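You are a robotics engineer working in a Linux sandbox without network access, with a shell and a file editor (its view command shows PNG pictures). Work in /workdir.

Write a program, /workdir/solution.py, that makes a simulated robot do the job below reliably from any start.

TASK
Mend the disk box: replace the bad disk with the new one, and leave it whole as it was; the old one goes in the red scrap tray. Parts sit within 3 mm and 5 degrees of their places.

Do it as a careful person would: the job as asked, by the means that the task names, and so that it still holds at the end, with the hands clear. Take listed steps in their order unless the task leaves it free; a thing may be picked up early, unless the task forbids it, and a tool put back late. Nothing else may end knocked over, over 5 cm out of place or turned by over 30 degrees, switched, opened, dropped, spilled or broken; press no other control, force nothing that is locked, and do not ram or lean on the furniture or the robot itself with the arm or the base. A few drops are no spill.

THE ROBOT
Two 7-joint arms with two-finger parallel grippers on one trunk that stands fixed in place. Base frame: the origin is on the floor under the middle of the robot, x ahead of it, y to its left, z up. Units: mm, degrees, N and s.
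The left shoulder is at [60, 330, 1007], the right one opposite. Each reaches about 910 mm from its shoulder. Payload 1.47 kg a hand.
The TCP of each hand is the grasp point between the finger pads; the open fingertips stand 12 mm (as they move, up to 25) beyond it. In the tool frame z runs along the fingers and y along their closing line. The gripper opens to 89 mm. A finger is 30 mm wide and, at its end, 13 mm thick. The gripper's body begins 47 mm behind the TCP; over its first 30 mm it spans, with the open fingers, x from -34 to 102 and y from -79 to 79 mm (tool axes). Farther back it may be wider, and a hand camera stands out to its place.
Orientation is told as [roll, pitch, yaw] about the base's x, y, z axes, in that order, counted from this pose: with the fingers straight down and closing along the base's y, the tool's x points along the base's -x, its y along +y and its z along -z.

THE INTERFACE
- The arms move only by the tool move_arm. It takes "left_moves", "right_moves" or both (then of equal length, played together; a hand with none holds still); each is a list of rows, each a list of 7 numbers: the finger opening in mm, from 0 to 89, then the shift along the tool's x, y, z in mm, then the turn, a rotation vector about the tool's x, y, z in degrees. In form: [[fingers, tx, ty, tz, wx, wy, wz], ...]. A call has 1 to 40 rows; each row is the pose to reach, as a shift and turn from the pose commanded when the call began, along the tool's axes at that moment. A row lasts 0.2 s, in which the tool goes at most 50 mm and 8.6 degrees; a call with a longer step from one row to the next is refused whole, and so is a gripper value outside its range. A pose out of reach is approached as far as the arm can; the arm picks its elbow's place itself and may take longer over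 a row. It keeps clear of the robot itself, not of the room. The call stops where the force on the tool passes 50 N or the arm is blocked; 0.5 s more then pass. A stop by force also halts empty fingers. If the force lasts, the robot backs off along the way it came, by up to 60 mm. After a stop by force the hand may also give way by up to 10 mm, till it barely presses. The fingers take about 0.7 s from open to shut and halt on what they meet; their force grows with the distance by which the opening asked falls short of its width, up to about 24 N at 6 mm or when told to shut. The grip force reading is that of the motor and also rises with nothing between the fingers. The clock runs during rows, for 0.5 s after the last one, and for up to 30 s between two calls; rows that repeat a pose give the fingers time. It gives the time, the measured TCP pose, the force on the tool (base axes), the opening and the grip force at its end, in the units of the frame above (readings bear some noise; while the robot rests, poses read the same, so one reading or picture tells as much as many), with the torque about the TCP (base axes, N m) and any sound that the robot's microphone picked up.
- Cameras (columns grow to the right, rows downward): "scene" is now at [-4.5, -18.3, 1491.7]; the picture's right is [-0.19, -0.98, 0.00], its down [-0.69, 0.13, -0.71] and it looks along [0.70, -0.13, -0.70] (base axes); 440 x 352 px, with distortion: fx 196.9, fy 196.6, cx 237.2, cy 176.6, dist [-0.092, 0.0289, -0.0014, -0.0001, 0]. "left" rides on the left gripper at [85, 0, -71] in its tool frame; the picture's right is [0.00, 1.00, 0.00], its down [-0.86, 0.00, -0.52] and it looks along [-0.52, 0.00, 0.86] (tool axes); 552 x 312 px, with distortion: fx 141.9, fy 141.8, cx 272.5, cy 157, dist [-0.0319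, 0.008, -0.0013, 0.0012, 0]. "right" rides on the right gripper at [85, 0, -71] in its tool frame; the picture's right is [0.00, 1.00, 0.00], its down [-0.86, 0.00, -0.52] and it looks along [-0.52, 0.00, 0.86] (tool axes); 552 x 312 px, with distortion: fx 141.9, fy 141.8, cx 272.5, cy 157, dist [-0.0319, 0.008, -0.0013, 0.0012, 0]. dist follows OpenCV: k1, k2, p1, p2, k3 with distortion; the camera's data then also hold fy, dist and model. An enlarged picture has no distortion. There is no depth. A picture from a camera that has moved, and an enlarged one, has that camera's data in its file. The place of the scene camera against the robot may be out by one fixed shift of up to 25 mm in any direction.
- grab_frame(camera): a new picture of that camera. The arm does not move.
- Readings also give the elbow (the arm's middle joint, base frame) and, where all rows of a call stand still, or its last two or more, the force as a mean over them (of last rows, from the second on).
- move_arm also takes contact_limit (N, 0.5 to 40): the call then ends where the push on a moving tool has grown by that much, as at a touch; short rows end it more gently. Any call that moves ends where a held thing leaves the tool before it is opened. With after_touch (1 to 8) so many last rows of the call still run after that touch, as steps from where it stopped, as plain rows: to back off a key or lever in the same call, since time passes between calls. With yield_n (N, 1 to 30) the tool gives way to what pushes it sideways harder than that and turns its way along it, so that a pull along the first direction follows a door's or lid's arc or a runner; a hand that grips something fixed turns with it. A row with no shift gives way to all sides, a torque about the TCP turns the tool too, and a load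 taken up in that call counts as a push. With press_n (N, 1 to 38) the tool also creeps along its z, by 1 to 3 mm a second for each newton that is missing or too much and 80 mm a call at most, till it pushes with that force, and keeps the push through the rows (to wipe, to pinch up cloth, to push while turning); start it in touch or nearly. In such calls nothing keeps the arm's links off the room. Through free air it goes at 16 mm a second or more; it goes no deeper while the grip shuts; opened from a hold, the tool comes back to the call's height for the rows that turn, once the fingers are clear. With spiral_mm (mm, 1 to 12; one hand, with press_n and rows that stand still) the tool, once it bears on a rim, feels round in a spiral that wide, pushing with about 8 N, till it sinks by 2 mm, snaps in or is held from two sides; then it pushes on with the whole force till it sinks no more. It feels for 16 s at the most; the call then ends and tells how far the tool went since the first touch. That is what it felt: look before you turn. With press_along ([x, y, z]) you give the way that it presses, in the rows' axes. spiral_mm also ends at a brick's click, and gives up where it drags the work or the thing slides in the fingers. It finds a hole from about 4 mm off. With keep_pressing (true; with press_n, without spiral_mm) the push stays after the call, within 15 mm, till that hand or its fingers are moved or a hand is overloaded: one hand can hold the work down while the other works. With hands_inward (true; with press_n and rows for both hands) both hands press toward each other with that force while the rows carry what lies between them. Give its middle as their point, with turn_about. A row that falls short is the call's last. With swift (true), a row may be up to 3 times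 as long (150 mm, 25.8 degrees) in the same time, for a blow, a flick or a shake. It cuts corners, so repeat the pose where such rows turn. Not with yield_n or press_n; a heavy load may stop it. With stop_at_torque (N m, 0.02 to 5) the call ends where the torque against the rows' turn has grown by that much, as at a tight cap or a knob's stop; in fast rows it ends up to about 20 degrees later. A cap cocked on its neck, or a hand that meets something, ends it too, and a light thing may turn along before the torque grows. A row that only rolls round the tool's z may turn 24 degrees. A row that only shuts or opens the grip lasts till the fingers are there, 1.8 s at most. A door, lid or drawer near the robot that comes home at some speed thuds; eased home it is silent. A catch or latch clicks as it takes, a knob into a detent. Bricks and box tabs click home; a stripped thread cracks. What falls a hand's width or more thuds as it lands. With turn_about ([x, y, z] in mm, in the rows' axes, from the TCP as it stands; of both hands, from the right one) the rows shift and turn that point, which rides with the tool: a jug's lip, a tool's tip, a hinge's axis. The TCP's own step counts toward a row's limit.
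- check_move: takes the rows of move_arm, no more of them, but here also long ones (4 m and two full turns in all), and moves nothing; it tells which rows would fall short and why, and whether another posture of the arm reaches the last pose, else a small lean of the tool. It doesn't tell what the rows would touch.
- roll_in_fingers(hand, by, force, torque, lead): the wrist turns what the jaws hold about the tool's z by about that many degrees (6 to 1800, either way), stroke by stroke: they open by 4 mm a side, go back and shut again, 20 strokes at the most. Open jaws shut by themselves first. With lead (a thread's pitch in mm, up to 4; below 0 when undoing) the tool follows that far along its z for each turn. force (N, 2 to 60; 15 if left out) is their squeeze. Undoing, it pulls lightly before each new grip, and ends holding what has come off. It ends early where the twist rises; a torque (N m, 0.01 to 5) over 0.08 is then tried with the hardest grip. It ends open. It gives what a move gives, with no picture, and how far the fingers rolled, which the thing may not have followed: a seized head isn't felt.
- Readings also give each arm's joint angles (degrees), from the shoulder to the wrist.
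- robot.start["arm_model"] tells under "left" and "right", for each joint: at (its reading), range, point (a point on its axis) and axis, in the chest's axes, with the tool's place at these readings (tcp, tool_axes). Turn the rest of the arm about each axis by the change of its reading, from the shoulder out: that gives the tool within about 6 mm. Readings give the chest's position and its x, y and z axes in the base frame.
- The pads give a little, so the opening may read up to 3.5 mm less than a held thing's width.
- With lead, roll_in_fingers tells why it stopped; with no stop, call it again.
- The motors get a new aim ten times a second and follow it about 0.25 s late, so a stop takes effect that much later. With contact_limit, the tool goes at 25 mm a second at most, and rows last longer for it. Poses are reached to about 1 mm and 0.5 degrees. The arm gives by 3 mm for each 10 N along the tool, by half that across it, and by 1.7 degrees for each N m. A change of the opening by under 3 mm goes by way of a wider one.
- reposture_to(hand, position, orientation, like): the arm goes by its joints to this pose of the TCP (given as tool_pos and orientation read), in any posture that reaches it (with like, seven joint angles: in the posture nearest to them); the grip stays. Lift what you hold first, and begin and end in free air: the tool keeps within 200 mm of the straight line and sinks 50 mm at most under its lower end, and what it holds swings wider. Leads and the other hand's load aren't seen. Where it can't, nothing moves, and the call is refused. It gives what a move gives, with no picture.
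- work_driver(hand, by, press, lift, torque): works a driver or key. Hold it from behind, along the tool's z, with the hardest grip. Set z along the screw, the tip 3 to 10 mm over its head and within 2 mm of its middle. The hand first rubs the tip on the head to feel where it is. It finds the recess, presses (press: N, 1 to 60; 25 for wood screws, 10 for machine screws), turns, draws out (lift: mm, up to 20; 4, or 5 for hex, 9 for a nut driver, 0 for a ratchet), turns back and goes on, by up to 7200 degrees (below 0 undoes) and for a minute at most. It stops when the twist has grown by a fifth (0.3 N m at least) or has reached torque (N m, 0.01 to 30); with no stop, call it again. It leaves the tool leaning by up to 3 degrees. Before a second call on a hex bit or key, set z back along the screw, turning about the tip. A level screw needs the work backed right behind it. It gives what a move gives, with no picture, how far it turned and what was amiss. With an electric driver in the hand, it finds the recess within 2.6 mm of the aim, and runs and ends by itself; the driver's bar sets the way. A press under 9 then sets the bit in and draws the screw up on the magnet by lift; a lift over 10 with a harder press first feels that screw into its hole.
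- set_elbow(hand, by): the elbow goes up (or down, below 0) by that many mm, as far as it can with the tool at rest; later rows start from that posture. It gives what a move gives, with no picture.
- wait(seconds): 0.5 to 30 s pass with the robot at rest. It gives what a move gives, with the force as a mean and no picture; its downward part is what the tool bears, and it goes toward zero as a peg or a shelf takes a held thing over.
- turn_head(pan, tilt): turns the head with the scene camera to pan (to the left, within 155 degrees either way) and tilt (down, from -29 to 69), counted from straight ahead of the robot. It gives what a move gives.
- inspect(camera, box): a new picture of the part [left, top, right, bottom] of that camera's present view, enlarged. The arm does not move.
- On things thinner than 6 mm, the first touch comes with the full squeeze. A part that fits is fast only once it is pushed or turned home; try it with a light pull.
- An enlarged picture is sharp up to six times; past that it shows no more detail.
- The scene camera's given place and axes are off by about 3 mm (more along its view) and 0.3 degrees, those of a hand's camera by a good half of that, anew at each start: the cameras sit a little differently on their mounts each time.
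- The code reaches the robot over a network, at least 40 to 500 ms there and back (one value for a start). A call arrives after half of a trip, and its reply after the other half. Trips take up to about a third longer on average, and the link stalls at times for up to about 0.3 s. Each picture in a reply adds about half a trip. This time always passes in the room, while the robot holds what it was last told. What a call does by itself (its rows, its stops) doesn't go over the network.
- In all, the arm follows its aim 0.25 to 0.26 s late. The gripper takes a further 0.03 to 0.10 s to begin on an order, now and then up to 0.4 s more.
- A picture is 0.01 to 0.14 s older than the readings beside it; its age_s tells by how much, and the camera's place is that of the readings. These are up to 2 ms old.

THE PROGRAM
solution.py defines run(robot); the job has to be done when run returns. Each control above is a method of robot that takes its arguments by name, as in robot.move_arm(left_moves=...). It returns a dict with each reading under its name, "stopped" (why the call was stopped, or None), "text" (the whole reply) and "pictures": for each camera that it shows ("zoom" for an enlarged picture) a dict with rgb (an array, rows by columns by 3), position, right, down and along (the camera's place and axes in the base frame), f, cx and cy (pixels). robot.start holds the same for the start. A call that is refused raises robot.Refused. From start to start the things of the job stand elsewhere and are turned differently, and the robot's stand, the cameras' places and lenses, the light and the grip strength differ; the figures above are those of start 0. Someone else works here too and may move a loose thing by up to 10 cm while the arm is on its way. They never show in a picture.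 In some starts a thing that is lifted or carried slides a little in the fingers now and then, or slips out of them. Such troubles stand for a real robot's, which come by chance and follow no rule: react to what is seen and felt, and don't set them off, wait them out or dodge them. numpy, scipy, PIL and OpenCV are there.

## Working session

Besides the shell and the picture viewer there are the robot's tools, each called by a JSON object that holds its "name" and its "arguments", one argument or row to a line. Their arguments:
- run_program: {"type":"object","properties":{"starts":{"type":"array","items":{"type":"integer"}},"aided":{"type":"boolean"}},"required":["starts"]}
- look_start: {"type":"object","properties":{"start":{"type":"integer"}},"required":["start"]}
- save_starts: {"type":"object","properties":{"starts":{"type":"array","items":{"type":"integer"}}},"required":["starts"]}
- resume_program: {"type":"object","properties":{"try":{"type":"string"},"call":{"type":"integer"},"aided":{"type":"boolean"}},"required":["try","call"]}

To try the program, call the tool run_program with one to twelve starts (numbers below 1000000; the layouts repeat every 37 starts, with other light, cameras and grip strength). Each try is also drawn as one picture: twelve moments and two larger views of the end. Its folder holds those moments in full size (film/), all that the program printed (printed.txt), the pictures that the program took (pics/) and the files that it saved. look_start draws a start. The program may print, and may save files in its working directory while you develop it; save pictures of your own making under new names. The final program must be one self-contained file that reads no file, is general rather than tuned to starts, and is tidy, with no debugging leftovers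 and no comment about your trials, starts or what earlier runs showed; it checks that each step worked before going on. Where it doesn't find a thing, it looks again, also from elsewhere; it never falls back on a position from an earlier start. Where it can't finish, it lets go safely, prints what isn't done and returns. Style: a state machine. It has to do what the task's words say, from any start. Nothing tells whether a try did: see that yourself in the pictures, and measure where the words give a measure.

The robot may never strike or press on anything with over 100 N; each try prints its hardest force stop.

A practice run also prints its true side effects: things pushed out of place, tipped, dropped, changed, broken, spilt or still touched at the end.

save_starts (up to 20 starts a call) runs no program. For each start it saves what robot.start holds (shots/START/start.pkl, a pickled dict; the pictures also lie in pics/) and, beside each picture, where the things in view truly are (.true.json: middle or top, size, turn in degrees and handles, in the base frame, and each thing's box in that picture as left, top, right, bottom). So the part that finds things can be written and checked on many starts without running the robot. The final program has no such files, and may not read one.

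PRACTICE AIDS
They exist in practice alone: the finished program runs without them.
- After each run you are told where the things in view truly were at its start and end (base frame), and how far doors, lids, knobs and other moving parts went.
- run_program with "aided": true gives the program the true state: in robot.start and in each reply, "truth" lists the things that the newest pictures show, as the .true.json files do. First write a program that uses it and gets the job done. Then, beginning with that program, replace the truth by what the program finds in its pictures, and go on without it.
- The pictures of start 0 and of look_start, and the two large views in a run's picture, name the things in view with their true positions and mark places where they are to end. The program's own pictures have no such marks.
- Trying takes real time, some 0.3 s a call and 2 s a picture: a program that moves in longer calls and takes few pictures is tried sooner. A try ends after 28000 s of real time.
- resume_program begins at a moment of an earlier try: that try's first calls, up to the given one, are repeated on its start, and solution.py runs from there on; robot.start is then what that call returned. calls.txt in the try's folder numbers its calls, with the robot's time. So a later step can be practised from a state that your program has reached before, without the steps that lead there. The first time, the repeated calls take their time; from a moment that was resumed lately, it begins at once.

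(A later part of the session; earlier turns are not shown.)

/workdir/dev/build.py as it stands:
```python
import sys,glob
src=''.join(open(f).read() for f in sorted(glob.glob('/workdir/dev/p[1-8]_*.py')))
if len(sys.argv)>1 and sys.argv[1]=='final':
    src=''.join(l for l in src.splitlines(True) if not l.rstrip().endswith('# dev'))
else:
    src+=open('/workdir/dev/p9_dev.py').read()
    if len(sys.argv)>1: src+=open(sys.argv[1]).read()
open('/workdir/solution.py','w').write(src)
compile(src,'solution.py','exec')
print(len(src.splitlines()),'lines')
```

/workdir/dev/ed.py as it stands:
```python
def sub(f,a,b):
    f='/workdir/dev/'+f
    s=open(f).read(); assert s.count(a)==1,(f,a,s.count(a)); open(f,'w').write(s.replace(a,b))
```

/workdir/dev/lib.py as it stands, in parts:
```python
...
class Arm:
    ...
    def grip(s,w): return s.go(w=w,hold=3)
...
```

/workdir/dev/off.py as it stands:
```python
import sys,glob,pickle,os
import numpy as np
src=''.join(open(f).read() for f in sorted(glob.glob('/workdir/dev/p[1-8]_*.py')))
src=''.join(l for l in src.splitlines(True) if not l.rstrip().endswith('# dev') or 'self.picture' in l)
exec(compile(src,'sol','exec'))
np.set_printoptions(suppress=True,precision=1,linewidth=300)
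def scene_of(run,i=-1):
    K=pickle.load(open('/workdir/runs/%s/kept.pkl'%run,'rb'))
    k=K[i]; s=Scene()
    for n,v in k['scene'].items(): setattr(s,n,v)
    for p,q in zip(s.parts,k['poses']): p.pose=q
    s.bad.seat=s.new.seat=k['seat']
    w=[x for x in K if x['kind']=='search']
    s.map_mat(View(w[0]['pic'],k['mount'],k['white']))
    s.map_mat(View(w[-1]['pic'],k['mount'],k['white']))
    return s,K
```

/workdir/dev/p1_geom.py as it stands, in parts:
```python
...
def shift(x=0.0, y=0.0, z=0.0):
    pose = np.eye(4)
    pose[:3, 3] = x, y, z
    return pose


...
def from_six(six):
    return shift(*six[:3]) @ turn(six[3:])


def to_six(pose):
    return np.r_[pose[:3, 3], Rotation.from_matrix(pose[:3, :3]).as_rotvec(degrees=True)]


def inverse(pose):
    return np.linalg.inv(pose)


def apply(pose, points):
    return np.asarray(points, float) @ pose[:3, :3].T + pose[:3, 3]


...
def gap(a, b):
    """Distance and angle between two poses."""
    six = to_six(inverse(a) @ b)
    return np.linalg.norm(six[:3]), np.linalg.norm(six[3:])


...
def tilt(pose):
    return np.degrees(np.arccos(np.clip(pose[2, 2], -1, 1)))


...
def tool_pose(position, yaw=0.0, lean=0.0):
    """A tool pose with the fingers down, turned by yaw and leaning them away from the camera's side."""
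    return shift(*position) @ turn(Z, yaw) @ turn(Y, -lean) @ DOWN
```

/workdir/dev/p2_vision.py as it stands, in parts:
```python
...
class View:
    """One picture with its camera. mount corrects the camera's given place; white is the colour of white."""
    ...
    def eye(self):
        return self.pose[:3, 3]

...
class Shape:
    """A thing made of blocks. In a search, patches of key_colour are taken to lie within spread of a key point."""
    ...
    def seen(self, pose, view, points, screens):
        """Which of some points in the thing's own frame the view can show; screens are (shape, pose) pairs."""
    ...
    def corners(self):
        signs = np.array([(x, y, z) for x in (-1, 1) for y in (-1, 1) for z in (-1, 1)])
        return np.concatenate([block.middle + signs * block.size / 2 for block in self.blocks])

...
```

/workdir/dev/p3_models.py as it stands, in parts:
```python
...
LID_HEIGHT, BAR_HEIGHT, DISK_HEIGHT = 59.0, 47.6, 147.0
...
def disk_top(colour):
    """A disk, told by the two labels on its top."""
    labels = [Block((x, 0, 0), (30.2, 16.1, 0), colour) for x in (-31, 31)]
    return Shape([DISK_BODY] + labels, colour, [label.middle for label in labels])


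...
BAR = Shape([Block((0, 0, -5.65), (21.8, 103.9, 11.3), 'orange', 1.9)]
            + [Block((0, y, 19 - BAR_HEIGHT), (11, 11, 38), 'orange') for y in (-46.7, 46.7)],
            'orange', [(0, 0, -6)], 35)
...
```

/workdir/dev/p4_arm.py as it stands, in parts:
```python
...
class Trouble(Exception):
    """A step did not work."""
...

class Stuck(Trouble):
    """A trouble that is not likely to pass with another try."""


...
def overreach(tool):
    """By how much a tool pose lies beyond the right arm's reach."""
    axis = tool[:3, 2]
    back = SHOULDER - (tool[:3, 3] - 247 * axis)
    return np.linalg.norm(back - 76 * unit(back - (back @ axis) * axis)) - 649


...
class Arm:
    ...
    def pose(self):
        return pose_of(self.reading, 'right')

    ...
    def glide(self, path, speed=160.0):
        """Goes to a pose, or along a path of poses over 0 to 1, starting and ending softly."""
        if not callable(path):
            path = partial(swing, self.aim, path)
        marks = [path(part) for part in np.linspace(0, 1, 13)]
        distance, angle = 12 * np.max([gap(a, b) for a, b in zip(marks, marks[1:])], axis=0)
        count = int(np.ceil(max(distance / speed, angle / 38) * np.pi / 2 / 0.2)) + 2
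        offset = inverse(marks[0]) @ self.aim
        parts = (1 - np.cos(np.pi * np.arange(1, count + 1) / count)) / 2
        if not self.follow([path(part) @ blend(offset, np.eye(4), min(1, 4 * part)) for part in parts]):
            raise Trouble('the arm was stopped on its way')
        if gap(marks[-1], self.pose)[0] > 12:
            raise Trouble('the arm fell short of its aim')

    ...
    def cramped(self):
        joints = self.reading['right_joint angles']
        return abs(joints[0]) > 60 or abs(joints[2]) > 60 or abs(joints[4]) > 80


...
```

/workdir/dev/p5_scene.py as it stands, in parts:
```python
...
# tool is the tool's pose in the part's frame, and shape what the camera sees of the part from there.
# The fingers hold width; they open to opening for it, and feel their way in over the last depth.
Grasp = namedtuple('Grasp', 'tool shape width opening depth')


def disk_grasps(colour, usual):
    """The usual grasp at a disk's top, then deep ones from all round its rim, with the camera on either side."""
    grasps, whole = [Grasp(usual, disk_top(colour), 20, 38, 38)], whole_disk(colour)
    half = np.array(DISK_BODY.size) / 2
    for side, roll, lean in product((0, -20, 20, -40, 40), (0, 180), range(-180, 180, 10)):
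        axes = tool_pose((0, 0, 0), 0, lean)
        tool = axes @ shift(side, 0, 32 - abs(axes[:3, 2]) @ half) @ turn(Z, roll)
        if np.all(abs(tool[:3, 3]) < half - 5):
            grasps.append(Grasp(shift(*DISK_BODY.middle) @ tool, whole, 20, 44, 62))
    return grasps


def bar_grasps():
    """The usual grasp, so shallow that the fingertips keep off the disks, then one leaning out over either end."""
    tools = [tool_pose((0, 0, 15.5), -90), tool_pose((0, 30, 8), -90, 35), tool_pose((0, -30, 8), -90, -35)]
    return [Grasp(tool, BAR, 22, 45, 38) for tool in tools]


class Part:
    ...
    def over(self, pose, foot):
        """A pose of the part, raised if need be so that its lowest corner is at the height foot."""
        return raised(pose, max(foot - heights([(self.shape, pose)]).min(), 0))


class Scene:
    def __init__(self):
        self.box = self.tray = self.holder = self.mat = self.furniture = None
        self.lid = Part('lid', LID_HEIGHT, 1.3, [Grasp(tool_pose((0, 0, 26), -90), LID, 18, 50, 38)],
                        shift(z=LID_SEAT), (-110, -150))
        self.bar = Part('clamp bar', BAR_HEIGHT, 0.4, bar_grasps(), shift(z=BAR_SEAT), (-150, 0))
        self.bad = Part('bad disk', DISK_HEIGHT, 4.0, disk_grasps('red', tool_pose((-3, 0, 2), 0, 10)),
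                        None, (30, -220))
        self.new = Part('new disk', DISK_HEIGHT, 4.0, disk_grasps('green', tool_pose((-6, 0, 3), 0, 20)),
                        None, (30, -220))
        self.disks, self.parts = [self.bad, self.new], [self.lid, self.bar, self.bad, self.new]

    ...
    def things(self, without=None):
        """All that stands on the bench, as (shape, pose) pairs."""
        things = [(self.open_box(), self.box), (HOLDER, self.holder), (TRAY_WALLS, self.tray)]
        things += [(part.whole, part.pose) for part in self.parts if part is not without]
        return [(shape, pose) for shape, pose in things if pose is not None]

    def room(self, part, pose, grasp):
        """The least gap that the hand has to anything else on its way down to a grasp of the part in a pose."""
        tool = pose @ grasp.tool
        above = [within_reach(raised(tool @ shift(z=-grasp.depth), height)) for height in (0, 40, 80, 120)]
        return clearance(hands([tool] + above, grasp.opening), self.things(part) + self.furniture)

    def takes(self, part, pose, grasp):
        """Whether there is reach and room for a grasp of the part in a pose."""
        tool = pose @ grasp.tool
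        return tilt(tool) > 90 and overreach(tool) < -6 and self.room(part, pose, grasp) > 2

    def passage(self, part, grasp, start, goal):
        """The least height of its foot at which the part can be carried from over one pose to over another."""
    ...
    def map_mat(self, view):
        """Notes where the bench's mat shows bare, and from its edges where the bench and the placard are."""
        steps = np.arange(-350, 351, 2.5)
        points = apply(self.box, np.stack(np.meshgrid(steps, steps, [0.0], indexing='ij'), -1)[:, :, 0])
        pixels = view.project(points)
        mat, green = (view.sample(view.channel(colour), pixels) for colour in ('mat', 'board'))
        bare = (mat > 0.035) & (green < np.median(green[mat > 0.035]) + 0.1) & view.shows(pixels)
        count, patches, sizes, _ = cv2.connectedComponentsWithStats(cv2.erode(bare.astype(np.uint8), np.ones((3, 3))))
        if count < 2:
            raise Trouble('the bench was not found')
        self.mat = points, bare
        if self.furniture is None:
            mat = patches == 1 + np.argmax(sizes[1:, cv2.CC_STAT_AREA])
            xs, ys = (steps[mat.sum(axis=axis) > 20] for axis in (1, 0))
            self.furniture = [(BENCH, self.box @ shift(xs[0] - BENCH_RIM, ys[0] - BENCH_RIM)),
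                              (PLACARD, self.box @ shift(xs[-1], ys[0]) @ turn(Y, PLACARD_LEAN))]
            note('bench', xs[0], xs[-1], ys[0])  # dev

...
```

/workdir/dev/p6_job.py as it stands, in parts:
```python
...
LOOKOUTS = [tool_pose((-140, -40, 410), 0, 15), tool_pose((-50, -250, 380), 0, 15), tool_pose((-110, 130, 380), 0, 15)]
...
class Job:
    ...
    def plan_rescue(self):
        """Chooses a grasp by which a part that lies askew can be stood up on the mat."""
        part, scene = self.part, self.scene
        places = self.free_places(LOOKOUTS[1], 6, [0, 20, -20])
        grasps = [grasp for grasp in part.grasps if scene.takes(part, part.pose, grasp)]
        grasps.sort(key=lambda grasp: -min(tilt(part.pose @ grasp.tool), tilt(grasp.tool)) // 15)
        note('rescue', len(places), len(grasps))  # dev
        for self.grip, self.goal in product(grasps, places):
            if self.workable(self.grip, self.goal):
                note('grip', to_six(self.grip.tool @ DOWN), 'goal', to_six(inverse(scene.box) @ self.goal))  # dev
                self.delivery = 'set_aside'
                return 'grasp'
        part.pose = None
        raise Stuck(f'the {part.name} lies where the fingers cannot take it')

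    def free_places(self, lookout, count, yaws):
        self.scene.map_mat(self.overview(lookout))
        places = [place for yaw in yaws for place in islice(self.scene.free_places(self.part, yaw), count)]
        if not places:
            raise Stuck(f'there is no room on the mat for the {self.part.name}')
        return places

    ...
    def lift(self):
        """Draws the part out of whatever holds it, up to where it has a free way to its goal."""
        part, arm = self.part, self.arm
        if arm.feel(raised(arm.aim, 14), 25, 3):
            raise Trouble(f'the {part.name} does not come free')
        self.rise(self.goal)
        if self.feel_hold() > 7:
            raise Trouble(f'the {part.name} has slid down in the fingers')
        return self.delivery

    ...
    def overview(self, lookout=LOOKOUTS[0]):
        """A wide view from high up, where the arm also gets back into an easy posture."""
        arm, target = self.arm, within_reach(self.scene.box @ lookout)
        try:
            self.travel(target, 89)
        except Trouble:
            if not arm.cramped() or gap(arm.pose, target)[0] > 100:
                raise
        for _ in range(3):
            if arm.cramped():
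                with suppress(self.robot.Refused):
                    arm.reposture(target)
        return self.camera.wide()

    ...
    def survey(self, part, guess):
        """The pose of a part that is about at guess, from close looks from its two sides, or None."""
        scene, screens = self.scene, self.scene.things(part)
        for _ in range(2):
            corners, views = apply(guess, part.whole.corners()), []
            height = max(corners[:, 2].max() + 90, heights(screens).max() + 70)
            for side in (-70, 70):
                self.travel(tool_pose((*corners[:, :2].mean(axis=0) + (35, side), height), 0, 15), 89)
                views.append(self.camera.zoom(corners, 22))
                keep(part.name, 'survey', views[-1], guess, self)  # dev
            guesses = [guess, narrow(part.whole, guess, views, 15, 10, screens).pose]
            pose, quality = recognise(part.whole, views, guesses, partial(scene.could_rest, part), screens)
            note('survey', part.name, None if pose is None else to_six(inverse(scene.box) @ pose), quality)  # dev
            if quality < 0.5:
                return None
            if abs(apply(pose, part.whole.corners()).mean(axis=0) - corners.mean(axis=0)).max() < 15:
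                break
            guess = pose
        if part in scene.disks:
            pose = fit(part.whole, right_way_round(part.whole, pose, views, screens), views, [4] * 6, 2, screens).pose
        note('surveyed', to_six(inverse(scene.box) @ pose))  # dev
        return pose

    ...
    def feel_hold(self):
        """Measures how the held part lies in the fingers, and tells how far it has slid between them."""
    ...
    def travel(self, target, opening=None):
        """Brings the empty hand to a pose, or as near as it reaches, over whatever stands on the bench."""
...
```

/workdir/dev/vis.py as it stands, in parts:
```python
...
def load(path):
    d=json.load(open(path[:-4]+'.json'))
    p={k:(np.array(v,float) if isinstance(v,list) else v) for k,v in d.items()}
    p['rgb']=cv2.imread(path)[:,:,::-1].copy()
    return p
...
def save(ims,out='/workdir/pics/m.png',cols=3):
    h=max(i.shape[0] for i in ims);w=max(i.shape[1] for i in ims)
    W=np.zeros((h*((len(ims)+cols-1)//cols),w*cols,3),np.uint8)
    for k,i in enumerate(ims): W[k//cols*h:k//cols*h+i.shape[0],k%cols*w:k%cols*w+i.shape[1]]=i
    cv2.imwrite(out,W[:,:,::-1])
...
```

```bash
cd /workdir/dev; cat > t14.py <<'E'
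from off import *
from collections import Counter
for run,six in (('025_start305',[-36.3,-134.8,111.7,-0.3,-64.7,0.1]),('025_start337',[130.8,-134.6,104.7,-0.4,69,0]),('024_start303',[-42.3,-132.7,121,-0.8,-60.1,0])):
  s,K=scene_of(run)
  part=s.new
  part.pose=s.box@from_six(np.array(six))
  s.lid.pose=s.box@shift(-105,-150,LID_HEIGHT); s.bar.pose=s.box@shift(-150,0,BAR_HEIGHT)
  print(run, s.box[:2,3], [to_six(inverse(s.box)@p)[:2] for _,p in s.furniture])
  for which in (0,-1):
    w=[x for x in K if x['kind']=='search'][which]; s.map_mat(View(w['pic'],w['mount'],K[-1]['white']))
    places=[p for yaw in (0,20,-20,45,-45,90) for p in islice(s.free_places(part,yaw),6)]
    print('  places',[tuple(int(v) for v in to_six(inverse(s.box)@q)[[0,1,5]]) for q in places])
  gs=[g for g in part.grasps if s.takes(part,part.pose,g)]
  c=Counter()
  for g,q in product(gs,places):
      tool=q@g.tool
      if tilt(tool)<=90: c['up']+=1
      elif overreach(tool)>=-6: c['reach']+=1
      elif s.room(part,q,g)<=2: c['room']+=1
      else:
          foot=s.passage(part,g,part.pose,q)
          way=[p@g.tool for p in (part.pose,part.over(part.pose,foot),part.over(q,foot),q)]
          o=[int(overreach(w)) for w in way]
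          c['ok' if max(o)<-3 else 'way%d'%np.argmax(o)]+=1
  print('  ',len(gs),dict(c))
  print('  ',sorted({(int(round(np.degrees(np.arctan2(g.tool[0,2],-g.tool[2,2])))), int(g.tool[1,1])) for g in gs}))
E
python3 t14.py
```

```text
025_start305 [ 674.5 -230.5] [array([-200.5, -273. ]), array([ 122.5, -255. ])]
  places [(30, -219, 0), (55, -219, 0), (5, -234, 0), (-25, -235, 0), (-55, -235, 0), (-80, -234, 0), (25, -215, 20), (25, -215, -20), (-95, -24, 89), (-115, -9, 89), (-95, 5, 89), (-115, 20, 89), (-125, 120, 89)]
  places [(45, -230, 0), (-95, -24, 89), (-95, 5, 89), (-125, 135, 89), (-160, 130, 89), (-145, 150, 89), (-130, 170, 89)]
   41 {'reach': 79, 'room': 83, 'way1': 8, 'way2': 35, 'ok': 82}
   [(-80, 0), (-70, 0), (-60, -1), (-60, 1), (-50, -1), (-50, 1), (-40, -1), (-40, 1), (-30, -1), (-30, 1), (-20, 0)]
025_start337 [ 674.5 -179.8] [array([-200.5, -273. ]), array([ 122.5, -255. ])]
  places [(29, -220, 0), (54, -220, 0), (-95, -25, 90), (-95, 0, 90), (-95, 25, 90), (-130, 120, 90), (-160, 120, 90), (-135, 145, 90)]
  places [(49, -230, 0), (-95, -25, 90), (-95, 0, 90), (-95, 25, 90), (-130, 130, 90), (-155, 130, 90), (-130, 155, 90)]
   26 {'room': 137, 'up': 42, 'ok': 1, 'way1': 2}
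   [(70, 0), (80, 0), (90, -1), (90, 1), (100, -1), (100, 1), (110, -1), (110, 1)]
024_start303 [ 675.  -180.8] [array([-200.5, -273. ]), array([ 122.5, -255. ])]
  places [(30, -220, 0), (50, -235, 0), (4, -235, 0), (-25, -235, 0), (-50, -235, 0), (-79, -235, 0), (-95, -25, 89), (-95, 0, 89), (-95, 25, 89), (-130, 120, 89), (-155, 120, 89), (-130, 145, 89)]
  places [(49, -229, 0), (-95, -25, 89), (-95, 0, 89), (-95, 25, 89), (-125, 135, 89), (-160, 130, 89), (-130, 160, 89)]
   51 {'reach': 95, 'room': 153, 'way2': 37, 'ok': 72}
   [(-80, 0), (-70, 0), (-60, -1), (-60, 1), (-50, -1), (-50, 1), (-40, -1), (-40, 1), (-30, -1), (-30, 1), (-20, 0), (-10, -1), (-10, 1), (0, -1), (0, 1), (10, -1), (20, 0)]
```

```bash
cd /workdir/dev; python3 - <<'E'
from ed import sub
f='p4_arm.py'
sub(f,'''class Stuck(Trouble):''','''class Short(Trouble):
    """The arm did not reach its aim."""


class Stuck(Trouble):''')
sub(f,"raise Trouble('the arm fell short of its aim')","raise Short('the arm fell short of its aim')")
f='p6_job.py'
sub(f,"""        try:
            self.travel(target, 89)
        except Trouble:
            if not arm.cramped() or gap(arm.pose, target)[0] > 100:
                raise
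        for _ in range(3):
            if arm.cramped():
""","""        with suppress(Short):
            self.travel(target, 89)
        for _ in range(3):
            if arm.cramped() and arm.pose[2, 3] > target[2, 3] - 50:
""")
sub(f,"""                self.travel(tool_pose((*corners[:, :2].mean(axis=0) + (35, side), height), 0, 15), 89)
""","""                with suppress(Short):
                    self.travel(tool_pose((*corners[:, :2].mean(axis=0) + (35, side), height), -8, 15), 89)
""")
sub(f,"self.free_places(LOOKOUTS[1], 6, [0, 20, -20])","self.free_places(LOOKOUTS[1], 6, [0, -20, -45, -90])")
sub(f,"if self.feel_hold() > 7:","if self.feel_hold() > self.grip.slack:")
f='p5_scene.py'
sub(f,"""# The fingers hold width; they open to opening for it, and feel their way in over the last depth.
Grasp = namedtuple('Grasp', 'tool shape width opening depth')""","""# The fingers hold width; they open to opening for it, and feel their way in over the last depth.
# The part is still held well when it has slid by slack.
Grasp = namedtuple('Grasp', 'tool shape width opening depth slack', defaults=(38, 7))""")
sub(f,"Grasp(usual, disk_top(colour), 20, 38, 38)","Grasp(usual, disk_top(colour), 20, 38)")
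sub(f,"whole, 20, 44, 62)","whole, 20, 44, 62, 18)")
sub(f,"Grasp(tool, BAR, 22, 45, 38)","Grasp(tool, BAR, 22, 45)")
sub(f,"LID, 18, 50, 38)","LID, 18, 50)")
sub(f,'''        """Notes where the bench's mat shows bare, and from its edges where the bench and the placard are."""
        steps = np.arange(-350, 351, 2.5)
        points = apply(self.box, np.stack(np.meshgrid(steps, steps, [0.0], indexing='ij'), -1)[:, :, 0])
''','''        """Notes where the bench's mat is bare, and from its edges where the bench and the placard are.

        What the known things hide from this view stays as it was seen before.
        """
        steps = np.arange(-350, 351, 2.5)
        points = apply(self.box, np.stack(np.meshgrid(steps, steps, [0.0], indexing='ij'), -1)[:, :, 0])
        points, earlier = self.mat or (points, False)
''')
sub(f,"""        self.mat = points, bare
""","""        seen = Shape([]).seen(np.eye(4), view, points.reshape(-1, 3), self.things()).reshape(bare.shape)
        self.mat = points, bare | earlier & (cv2.erode(seen.astype(np.uint8), np.ones((7, 7))) == 0)
""")
E
sed -i 's/for which in (0,-1):/s.mat=None\n  for which in (0,-1):/; s/(0,20,-20,45,-45,90)/(0,-20,-45,-90)/' t14.py; time python3 t14.py
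```

```text
025_start305 [ 674.5 -230.5] [array([-200.5, -273. ]), array([ 122.5, -255. ])]
  places [(30, -219, 0), (55, -219, 0), (5, -234, 0), (-25, -235, 0), (-55, -235, 0), (-80, -234, 0), (25, -215, -20), (-95, -24, -89), (-115, -9, -89), (-95, 15, -89), (-125, 120, -89)]
  places [(30, -219, 0), (55, -219, 0), (5, -234, 0), (-25, -235, 0), (-55, -235, 0), (-80, -234, 0), (-95, -24, -89), (-115, -9, -89), (-95, 15, -89), (-125, 120, -89)]
   41 {'reach': 224, 'room': 135, 'ok': 42, 'way2': 9}
   [(-80, 0), (-70, 0), (-60, -1), (-60, 1), (-50, -1), (-50, 1), (-40, -1), (-40, 1), (-30, -1), (-30, 1), (-20, 0)]
025_start337 [ 674.5 -179.8] [array([-200.5, -273. ]), array([ 122.5, -255. ])]
  places [(29, -220, 0), (54, -220, 0), (-95, -25, -90), (-115, -10, -90), (-95, 15, -90), (-130, 120, -90), (-160, 120, -90), (-135, 145, -90)]
  places [(29, -220, 0), (49, -235, 0), (4, -234, 0), (-20, -235, 0), (-50, -235, 0), (-75, -235, 0), (25, -215, -20), (-95, -25, -90), (-115, -10, -90), (-95, 15, -90), (-130, 120, -90), (-160, 120, -90), (-135, 145, -90)]
   26 {'room': 184, 'ok': 14, 'reach': 62, 'up': 78}
   [(70, 0), (80, 0), (90, -1), (90, 1), (100, -1), (100, 1), (110, -1), (110, 1)]
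024_start303 [ 675.  -180.8] [array([-200.5, -273. ]), array([ 122.5, -255. ])]
  places [(30, -220, 0), (50, -235, 0), (4, -235, 0), (-25, -235, 0), (-50, -235, 0), (-79, -235, 0), (-95, -25, -90), (-115, -10, -90), (-95, 15, -90), (-130, 120, -90), (-155, 120, -90), (-130, 145, -90)]
  places [(30, -220, 0), (50, -235, 0), (4, -235, 0), (-25, -235, 0), (-50, -235, 0), (-79, -235, 0), (-95, -25, -90), (-115, -10, -90), (-95, 15, -90), (-125, 120, -90), (-155, 120, -90)]
   51 {'reach': 217, 'room': 161, 'ok': 168, 'way2': 14, 'way1': 1}
   [(-80, 0), (-70, 0), (-60, -1), (-60, 1), (-50, -1), (-50, 1), (-40, -1), (-40, 1), (-30, -1), (-30, 1), (-20, 0), (-10, -1), (-10, 1), (0, -1), (0, 1), (10, -1), (20, 0)]
real	1m30.354s
user	1m22.929s
sys	0m0.832s
```

```bash
cd /workdir/dev; python3 - <<'E'
from ed import sub
sub('p5_scene.py',"What the known things hide from this view stays as it was seen before.","What this view cannot show stays as it was seen before.")
E
python3 build.py; cat sum.py
```

```text
1523 lines
import sys,glob,re
for d in sorted(glob.glob('/workdir/runs/%s_start*'%sys.argv[1]),key=lambda d:int(d.split('start')[1])):
    L=open(d+'/log.txt').read().splitlines()
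    last={}; ev=[]; state=''; t=0
    for i,l in enumerate(L):
        m=re.match(r'\s+TRUE (.*?) \[(.*)\] yaw (\S+) tilt (\S+)',l)
        if m: last[m[1]]=([float(x) for x in m[2].split(',')],float(m[3]),float(m[4]))
        m=re.match(r' *\d+ t(\d+)',l)
        if m: t=max(t,int(m[1]))
        if '== state' in l: state=l.split('state ')[1]
        if 'left the tool' in l or 'FORCED' in l:
            ev.append('SLIP %s call %s tcp %s -> %s'%(state,l.split()[0],re.search(r'\[.*?\]',l)[0],' ; '.join(x.strip()[5:] for x in L[i+1:i+4] if 'TRUE' in x and 'leaflet' not in x)))
        elif 'TROUBLE' in l and 'slipped' not in l: ev.append(state+':'+l[11:])
        if 'hardest' in l and 'stopped' in l: ev.append('FORCE '+l[:20]+l[l.index('stops'):][:45])
        if 'pushed' in l and 'snap' not in l: ev.append('NOSNAP '+l.strip())
        if 'REFUSED' in l or '    grip ' in l: ev.append(l.strip()[:150])
    pr=open(d+'/printed.txt').read().strip().splitlines()
    if 'disk box' in last:
        b=last['disk box'][0]
        rel=lambda n:' '.join('%g'%x for x in [round(last[n][0][k]-(b[k] if k<2 else 0)) for k in range(3)]+[last[n][1],last[n][2]]) if n in last else None
        print(d.split('/')[-1],'%ds'%t,'box',b[:2],'lid',rel('disk box lid'),'| new',rel('new disk'),'| bad',rel('bad disk'),'| tray',rel('red scrap tray')[:-10], '|', pr[-1][:50] if pr else '')
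    else: print(d.split('/')[-1],'%ds'%t,pr[-1][:70] if pr else '')
    for e in ev: print('      ',e)
```

{"name": "run_program", "arguments": {
  "starts": [340,341,342,343,344,370,371,372,373,374,375,376],
  "aided": true
}}

```text
start 340: the program ran to its end; ended at 354 s after 188 calls; force stops 0; side effects: none; picture: runs/026_start340/film.png
truly, at the start (base frame, mm): new disk middle [725.0, -315.0, 818.0], turned -90.0 degrees; disk box lid middle [675.0, -180.0, 897.0], turned -90.0 degrees; scrap tray top [665.0, -22.0, 744.0], turned -90.0 degrees; green lead middle [625.0, 108.0, 743.0]; disk box middle [675.0, -180.0, 806.0], turned -90.0 degrees; red scrap tray middle [665.0, -22.0, 760.0], turned -90.0 degrees; yellow lead middle [625.0, 200.0, 743.0]; green plug middle [748.0, 88.0, 747.0], turned -90.0 degrees; green plug middle [748.0, 128.0, 747.0], turned -90.0 degrees; yellow plug middle [748.0, 178.0, 747.0], turned -90.0 degrees; purple lead middle [625.0, 294.0, 743.0]
truly, at the end (base frame, mm): new disk middle [675.0, -204.0, 826.0], turned -90.0 degrees; disk box lid middle [675.0, -180.0, 897.0], turned -90.0 degrees; bad disk middle [661.0, -22.0, 754.0], turned 8.0 degrees; scrap tray top [665.0, -22.0, 744.0], turned -90.0 degrees; disk box middle [675.0, -180.0, 806.0], turned -90.0 degrees
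The disk box is mended.

start 341: the program ran to its end; ended at 341 s after 195 calls; force stops 0; side effects: none; picture: runs/026_start341/film.png
truly, at the start (base frame, mm): new disk middle [725.0, -315.0, 818.0], turned -90.0 degrees; disk box lid middle [675.0, -180.0, 897.0], turned -90.0 degrees; scrap tray top [665.0, -22.0, 744.0], turned -90.0 degrees; disk box middle [675.0, -180.0, 806.0], turned -90.0 degrees
truly, at the end (base frame, mm): new disk middle [675.0, -204.0, 826.0], turned -90.0 degrees; disk box lid middle [675.0, -180.0, 897.0], turned -91.0 degrees; bad disk middle [661.0, -20.0, 754.0], turned 5.0 degrees; scrap tray top [665.0, -22.0, 744.0], turned -90.0 degrees; disk box middle [675.0, -180.0, 806.0], turned -90.0 degrees
The disk box is mended.

start 342: the program ran to its end; ended at 405 s after 191 calls; force stops 0; side effects: none; picture: runs/026_start342/film.png
truly, at the start (base frame, mm): new disk middle [725.0, -365.0, 818.0], turned -90.0 degrees; disk box lid middle [675.0, -230.0, 897.0], turned -90.0 degrees; scrap tray top [665.0, -72.0, 744.0], turned -90.0 degrees; disk box middle [675.0, -230.0, 806.0], turned -90.0 degrees
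truly, at the end (base frame, mm): new disk middle [675.0, -254.0, 826.0], turned -90.0 degrees; disk box lid middle [675.0, -230.0, 897.0], turned -90.0 degrees; bad disk middle [664.0, -72.0, 754.0], turned 7.0 degrees; scrap tray top [665.0, -72.0, 744.0], turned -90.0 degrees; disk box middle [675.0, -230.0, 806.0], turned -90.0 degrees
The disk box is mended.

start 343: the program ran to its end; ended at 416 s after 189 calls; force stops 0; side effects: none; picture: runs/026_start343/film.png
truly, at the start (base frame, mm): new disk middle [725.0, -415.0, 818.0], turned -90.0 degrees; disk box lid middle [675.0, -280.0, 897.0], turned -90.0 degrees; scrap tray top [665.0, -122.0, 744.0], turned -90.0 degrees; green lead middle [625.0, 8.0, 743.0]; yellow lead middle [625.0, 100.0, 743.0]; red scrap tray middle [665.0, -122.0, 760.0], turned -90.0 degrees; disk box middle [675.0, -280.0, 806.0], turned -90.0 degrees; purple lead middle [624.0, 194.0, 743.0]
truly, at the end (base frame, mm): new disk middle [675.0, -304.0, 826.0], turned -90.0 degrees; disk box lid middle [675.0, -280.0, 897.0], turned -90.0 degrees; bad disk middle [663.0, -120.0, 754.0], turned 5.0 degrees; scrap tray top [665.0, -122.0, 744.0], turned -90.0 degrees; disk box middle [675.0, -280.0, 806.0], turned -90.0 degrees
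The disk box is mended.

start 344: the program ran to its end; ended at 357 s after 190 calls; force stops 0; side effects: none; picture: runs/026_start344/film.png
truly, at the start (base frame, mm): new disk middle [725.0, -365.0, 818.0], turned -90.0 degrees; disk box lid middle [675.0, -230.0, 897.0], turned -90.0 degrees; scrap tray top [665.0, -72.0, 744.0], turned -90.0 degrees; green lead middle [625.0, 58.0, 743.0]; red scrap tray middle [665.0, -72.0, 760.0], turned -90.0 degrees; yellow lead middle [625.0, 150.0, 743.0]; disk box middle [675.0, -230.0, 806.0], turned -90.0 degrees
truly, at the end (base frame, mm): new disk middle [675.0, -254.0, 826.0], turned -90.0 degrees; disk box lid middle [675.0, -230.0, 897.0], turned -90.0 degrees; bad disk middle [662.0, -71.0, 754.0], turned 7.0 degrees; scrap tray top [665.0, -72.0, 744.0], turned -90.0 degrees; disk box middle [675.0, -230.0, 806.0], turned -90.0 degrees
The disk box is mended.

start 370: the program ran to its end; ended at 464 s after 277 calls; force stops 0; side effects: none; picture: runs/026_start370/film.png
truly, at the start (base frame, mm): new disk middle [725.0, -315.0, 818.0], turned -90.0 degrees; disk box lid middle [675.0, -180.0, 897.0], turned -90.0 degrees; scrap tray top [665.0, -22.0, 744.0], turned -90.0 degrees; disk box middle [675.0, -180.0, 806.0], turned -90.0 degrees
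truly, at the end (base frame, mm): new disk middle [675.0, -204.0, 826.0], turned -90.0 degrees; disk box lid middle [675.0, -180.0, 897.0], turned -90.0 degrees; bad disk middle [663.0, -20.0, 754.0], turned 3.0 degrees; scrap tray top [665.0, -22.0, 744.0], turned -90.0 degrees; disk box middle [675.0, -180.0, 806.0], turned -90.0 degrees
Trouble in trying to fit the new disk: the new disk has slid down in the fingers.
Trouble in trying to fit the new disk: the part slipped out of the fingers.
The disk box is mended.

start 371: the program ran to its end; ended at 397 s after 193 calls; force stops 0; side effects: none; picture: runs/026_start371/film.png
truly, at the start (base frame, mm): new disk middle [775.0, -365.0, 818.0], turned -90.0 degrees; disk box lid middle [725.0, -230.0, 897.0], turned -90.0 degrees; scrap tray top [715.0, -72.0, 744.0], turned -90.0 degrees; green lead middle [675.0, 58.0, 743.0]; yellow lead middle [675.0, 150.0, 743.0]
truly, at the end (base frame, mm): new disk middle [725.0, -254.0, 826.0], turned -90.0 degrees; disk box lid middle [725.0, -230.0, 897.0], turned -90.0 degrees; bad disk middle [710.0, -70.0, 754.0], turned 4.0 degrees; scrap tray top [715.0, -72.0, 744.0], turned -90.0 degrees; disk box middle [725.0, -230.0, 806.0], turned -90.0 degrees
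The disk box is mended.

start 372: the program ran to its end; ended at 374 s after 190 calls; force stops 0; side effects: none; picture: runs/026_start372/film.png
truly, at the start (base frame, mm): new disk middle [725.0, -365.0, 818.0], turned -90.0 degrees; disk box lid middle [675.0, -230.0, 897.0], turned -90.0 degrees; scrap tray top [665.0, -72.0, 744.0], turned -90.0 degrees; green lead middle [625.0, 58.0, 743.0]; yellow lead middle [625.0, 150.0, 743.0]; red scrap tray middle [665.0, -72.0, 760.0], turned -90.0 degrees; disk box middle [675.0, -230.0, 806.0], turned -90.0 degrees; purple lead middle [625.0, 244.0, 743.0]; green plug middle [747.0, 38.0, 747.0], turned -90.0 degrees
truly, at the end (base frame, mm): new disk middle [675.0, -254.0, 826.0], turned -90.0 degrees; disk box lid middle [675.0, -230.0, 897.0], turned -90.0 degrees; bad disk middle [663.0, -71.0, 754.0], turned 6.0 degrees; scrap tray top [665.0, -72.0, 744.0], turned -90.0 degrees; disk box middle [675.0, -230.0, 806.0], turned -90.0 degrees
The disk box is mended.

start 373: the program ran to its end; ended at 333 s after 165 calls; force stops 0; side effects: none; picture: runs/026_start373/film.png
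truly, at the start (base frame, mm): new disk middle [725.0, -315.0, 818.0], turned -90.0 degrees; disk box lid middle [675.0, -180.0, 897.0], turned -90.0 degrees; scrap tray top [665.0, -22.0, 744.0], turned -90.0 degrees
truly, at the end (base frame, mm): good disk middle [675.0, -156.0, 826.0], turned -90.0 degrees; new disk middle [725.0, -315.0, 818.0], turned -90.0 degrees; orange clamp bar middle [528.0, -177.0, 749.0], turned -98.0 degrees; disk box lid middle [569.0, -331.0, 778.0], turned -90.0 degrees; bad disk middle [675.0, -204.0, 826.0], turned -90.0 degrees; scrap tray top [665.0, -22.0, 744.0], turned -90.0 degrees; disk box middle [675.0, -180.0, 806.0], turned -90.0 degrees
Trouble in trying to take off the clamp bar: the part slipped out of the fingers.
Trouble in trying to take off the clamp bar: the clamp bar was not found.
Trouble in trying to take off the clamp bar: the clamp bar was not found.
Trouble in trying to take off the clamp bar: the clamp bar was not found.
Not done: take off the clamp bar, put the bad disk in the scrap tray, fit the new disk, put the clamp bar back, put the lid back.

start 374: the program ran to its end; ended at 343 s after 189 calls; force stops 0; side effects: none; picture: runs/026_start374/film.png
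truly, at the start (base frame, mm): new disk middle [725.0, -315.0, 818.0], turned -90.0 degrees; disk box lid middle [675.0, -180.0, 897.0], turned -90.0 degrees; scrap tray top [665.0, -22.0, 744.0], turned -90.0 degrees
truly, at the end (base frame, mm): new disk middle [675.0, -204.0, 826.0], turned -90.0 degrees; disk box lid middle [675.0, -180.0, 897.0], turned -90.0 degrees; bad disk middle [662.0, -20.0, 754.0], turned 5.0 degrees; scrap tray top [665.0, -22.0, 744.0], turned -90.0 degrees; disk box middle [675.0, -180.0, 806.0], turned -90.0 degrees
The disk box is mended.

start 375: the program ran to its end; ended at 261 s after 141 calls; force stops 0; side effects: none; picture: runs/026_start375/film.png
truly, at the start (base frame, mm): new disk middle [725.0, -365.0, 818.0], turned -90.0 degrees; disk box lid middle [675.0, -230.0, 897.0], turned -90.0 degrees; scrap tray top [665.0, -72.0, 744.0], turned -90.0 degrees
truly, at the end (base frame, mm): good disk middle [675.0, -206.0, 826.0], turned -90.0 degrees; new disk middle [725.0, -365.0, 819.0], turned -90.0 degrees; orange clamp bar middle [675.0, -230.0, 889.0], turned -90.0 degrees; disk box lid middle [636.0, -301.0, 870.0], turned -56.0 degrees; bad disk middle [675.0, -254.0, 826.0], turned -90.0 degrees; scrap tray top [665.0, -72.0, 744.0], turned -90.0 degrees; disk box middle [675.0, -230.0, 806.0], turned -90.0 degrees
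Trouble in trying to take off the lid: the part slipped out of the fingers.
Trouble in trying to take off the lid: the lid was not found.
Trouble in trying to take off the lid: the lid was not found.
Trouble in trying to take off the lid: the lid was not found.
Not done: take off the lid, take off the clamp bar, put the bad disk in the scrap tray, fit the new disk, put the clamp bar back, put the lid back.

start 376: the program ran to its end; ended at 386 s after 184 calls; force stops 0; side effects: none; picture: runs/026_start376/film.png
truly, at the start (base frame, mm): new disk middle [725.0, -315.0, 818.0], turned -90.0 degrees; disk box lid middle [675.0, -180.0, 897.0], turned -90.0 degrees; scrap tray top [665.0, -22.0, 744.0], turned -90.0 degrees
truly, at the end (base frame, mm): good disk middle [675.0, -157.0, 826.0], turned -90.0 degrees; new disk middle [674.0, -363.0, 778.0], turned 79.0 degrees; orange clamp bar middle [525.0, -181.0, 764.0], turned -90.0 degrees; disk box lid middle [534.0, -329.0, 778.0], turned -107.0 degrees; bad disk middle [663.0, -21.0, 754.0], turned 8.0 degrees; scrap tray top [665.0, -22.0, 744.0], turned -90.0 degrees; disk box middle [675.0, -181.0, 806.0], turned -90.0 degrees
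Trouble in trying to fit the new disk: the new disk is blocked on its way in.
Trouble in trying to fit the new disk: the new disk lies where the fingers cannot take it.
Trouble in trying to fit the new disk: the new disk lies where the fingers cannot take it.
Trouble in trying to fit the new disk: the new disk lies where the fingers cannot take it.
Not done: fit the new disk, put the clamp bar back, put the lid back.
```

```bash
cd /workdir; python3 dev/sum.py 026 | grep -vE "^026.*mended" | cut -c1-260; grep -n "== state lift new disk" runs/026_start376/log.txt; awk '/== state lift new disk/{f=1} f{print; n++} n>44{exit}' runs/026_start376/log.txt | sed 's/  */ /g' | cut -c1-210
```

```text
       lift new disk: the new disk has slid down in the fingers
       SLIP fit new disk call 140 tcp [667.5, -204.5, 1003.8] -> new disk [675.0, -204.0, 825.0] yaw -90.0 tilt 0
       NOSNAP pushed new disk [-0.7  0.3 -0.7  0.3 -2.1  0.2]
026_start373 332s box [675.0, -180.0] lid -106 -151 778 -90 0 | new 50 -135 818 -90 0 | bad 0 -24 826 -90 0 | tray -10 158 | Not done: take off the clamp bar, put the bad disk
       SLIP set_aside clamp bar call 55 tcp [523.3, -178.4, 824.6] -> orange clamp bar [528.0, -177.0, 749.0] yaw -98.0 tilt 82
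       locate clamp bar: the clamp bar was not found
       locate clamp bar: the clamp bar was not found
       locate clamp bar: the clamp bar was not found
026_start375 261s box [675.0, -230.0] lid -39 -71 870 -56 67 | new 50 -135 819 -90 0 | bad 0 -24 826 -90 0 | tray -10 158 | Not done: take off the lid, take off the clamp bar
       SLIP set_aside lid call 31 tcp [579.9, -367.4, 1009.8] -> new disk [725.0, -365.0, 819.0] yaw -90.0 tilt 0 ; disk box lid [636.0, -301.0, 870.0] yaw -56.0 tilt 67
       locate lid: the lid was not found
       locate lid: the lid was not found
       locate lid: the lid was not found
026_start376 386s box [675.0, -181.0] lid -141 -148 778 -107 0 | new -1 -182 778 79 113 | bad -12 160 754 8 90 | tray -10 159 | Not done: fit the new disk, put the clamp bar back
       fit new disk: the new disk is blocked on its way in
       SLIP fit new disk call 117 tcp [716.0, -314.2, 1043.5] -> new disk [674.0, -362.0, 778.0] yaw 85.0 tilt 111 ; disk box lid [534.0, -329.0, 778.0] yaw -107.0 tilt 0
       plan_rescue new disk: the new disk lies where the fingers cannot take it
       plan_rescue new disk: the new disk lies where the fingers cannot take it
       plan_rescue new disk: the new disk lies where the fingers cannot take it
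209:    == state lift new disk
 == state lift new disk
106 t204 move_arm n5 cl25 [718.5, -316.1, 909.3] [-0.1, -20.1, -0.1] F[0.0, 0.2, -4.7] w19.9 j[-6, 26, 8, 98, -7, 35, -173] 
 TRUE new disk [726.0, -316.0, 832.0] yaw -90.0 tilt 0
 level 148.50 129.15
107 t208 move_arm n14 [716.8, -316.6, 1038.5] [-0.1, -20.0, -0.1] F[-0.6, 0.6, -3.5] w19.9 j[-7, 20, 10, 85, -5, 54, -175] 
 TRUE new disk [724.0, -316.0, 962.0] yaw -90.0 tilt 0
108 t0 inspect
 hold new disk [-1.1 -0.4 0. -0.1 0.2 -0. ] 0.93 0.93
 == state fit new disk
109 t0 inspect
 TRUE new disk [725.0, -316.0, 961.0] yaw -90.0 tilt 0
 track box False [ 0.3 -0.4 0. 0. 0. -0.1] 0.97
110 t211 move_arm n9 [666.5, -203.5, 1039.3] [-0.1, -20.0, -0.1] F[0.8, 0.1, -4.2] w19.9 j[0, 13, 14, 95, -10, 52, -161] 
 TRUE new disk [674.0, -203.0, 963.0] yaw -90.0 tilt 0
111 t0 inspect
 hold new disk [-1.3 -0.1 -0.1 -0.1 0.1 -0. ] 0.93 0.93
112 t212 move_arm n3 [667.8, -203.8, 1038.7] [-0.1, -20.0, -0.1] F[0.3, 0.2, -4.3] w19.9 j[0, 13, 14, 95, -10, 52, -161] 
 TRUE new disk [675.0, -204.0, 962.0] yaw -90.0 tilt 0
113 t221 move_arm n40 cl7 [668.8, -204.4, 925.2] [-0.1, -20.2, -0.1] F[-0.1, 0.2, -2.0] w19.9 j[0, 19, 12, 106, -14, 35, -157] heard: snap | stopped in row 40 (right hand): the force on the tool changed by as m
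 TRUE new disk [675.0, -204.0, 826.0] yaw -90.0 tilt 0
 lower stop 22.93 2.30
114 t222 move_arm n4 cl7 [667.6, -204.4, 925.4] [0.0, -20.8, -0.2] F[3.2, 0.7, -2.7] w19.9 j[0, 18, 12, 107, -15, 34, -156] heard: pop | stopped in row 3 (right hand): the force on the tool changed by as much a
 lower stop 23.13 1.60
115 t0 inspect
 hold new disk [ 1. -0.1 21.2 -0.1 -4.2 -0. ] 0.31 0.00
 TROUBLE the new disk is blocked on its way in
 level 148.50 113.49
116 t226 move_arm n12 [667.1, -204.0, 1040.0] [0.0, -20.2, -0.2] F[-0.3, 0.2, -4.3] w19.9 j[0, 13, 15, 95, -10, 52, -161] 
 TRUE good disk [675.0, -157.0, 826.0] yaw -90.0 tilt 0
 TRUE new disk [674.0, -204.0, 940.0] yaw -90.0 tilt 1
 TRUE disk box [675.0, -181.0, 806.0] yaw -90.0 tilt 0
117 t228 move_arm n8 [716.0, -314.2, 1043.5] [-0.2, -19.9, -0.1] F[0.1, -0.1, 1.1] w0.0 j[-8, 20, 12, 85, -6, 55, -174] stopped in row 8 (right hand): the held thing left the tool; the commanded pose is now the
 TRUE new disk [674.0, -362.0, 778.0] yaw 85.0 tilt 111
 TRUE disk box lid [534.0, -329.0, 778.0] yaw -107.0 tilt 0
118 t237 move_arm n40 cl4 [714.8, -313.7, 883.1] [-0.2, -20.0, -0.1] F[0.2, 0.3, 0.8] w0.0 j[-8, 28, 11, 100, -10, 31, -171] 
 TRUE new disk [674.0, -362.0, 778.0] yaw 79.0 tilt 113
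119 t240 move_arm n23 cl4 [716.7, -315.3, 837.6] [-0.2, -20.0, -0.1] F[0.1, -0.8, 0.7] w0.0 j[-12, 33, 14, 101, -17, 27, -166] stopped in row 14 (right hand): the force on the tool changed by as much as was ask
 TRUE new disk [675.0, -363.0, 778.0] yaw 90.0 tilt 110
120 t242 move_arm n3 [716.7, -314.6, 837.9] [-0.2, -20.0, -0.1] F[-0.6, 0.2, 0.1] w38.0 j[-12, 33, 14, 101, -17, 27, -166] 
 TRUE new disk [674.0, -363.0, 778.0] yaw 79.0 tilt 113
121 t244 move_arm n7 [701.9, -313.3, 880.4] [-0.2, -20.0, -0.1] F[-1.0, 0.2, -0.2] w38.0 j[-14, 26, 17, 104, -15, 30, -167] 
122 t248 move_arm n17 [701.6, -313.8, 1061.0] [-0.2, -20.0, -0.1] F[-0.3, -0.1, -0.8] w38.0 j[-16, 17, 21, 86, -9, 56, -172] 
 == state unwind new disk
 == state plan new disk
 == state locate new disk
```

```bash
cd /workdir/dev; python3 - <<'E'
from off import *
from PIL import Image
rows=[]
for run,name in (('026_start373','clamp bar'),('026_start375','lid'),('026_start376','new disk')):
    K=pickle.load(open('/workdir/runs/%s/kept.pkl'%run,'rb'))
    b=[k for k in K if k['kind'] in('bench',) and k['name']==name][-3:]
    rows.append([Image.fromarray(np.asarray(k['pic']['rgb']).astype(np.uint8)) for k in b[:2]])
m=Image.new('RGB',(1104,315*3))
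for j,r in enumerate(rows):
    for i,im in enumerate(r): m.paste(im,(552*i,315*j))
m.save('/tmp/m.png')
E
```

```text
(no output)
```

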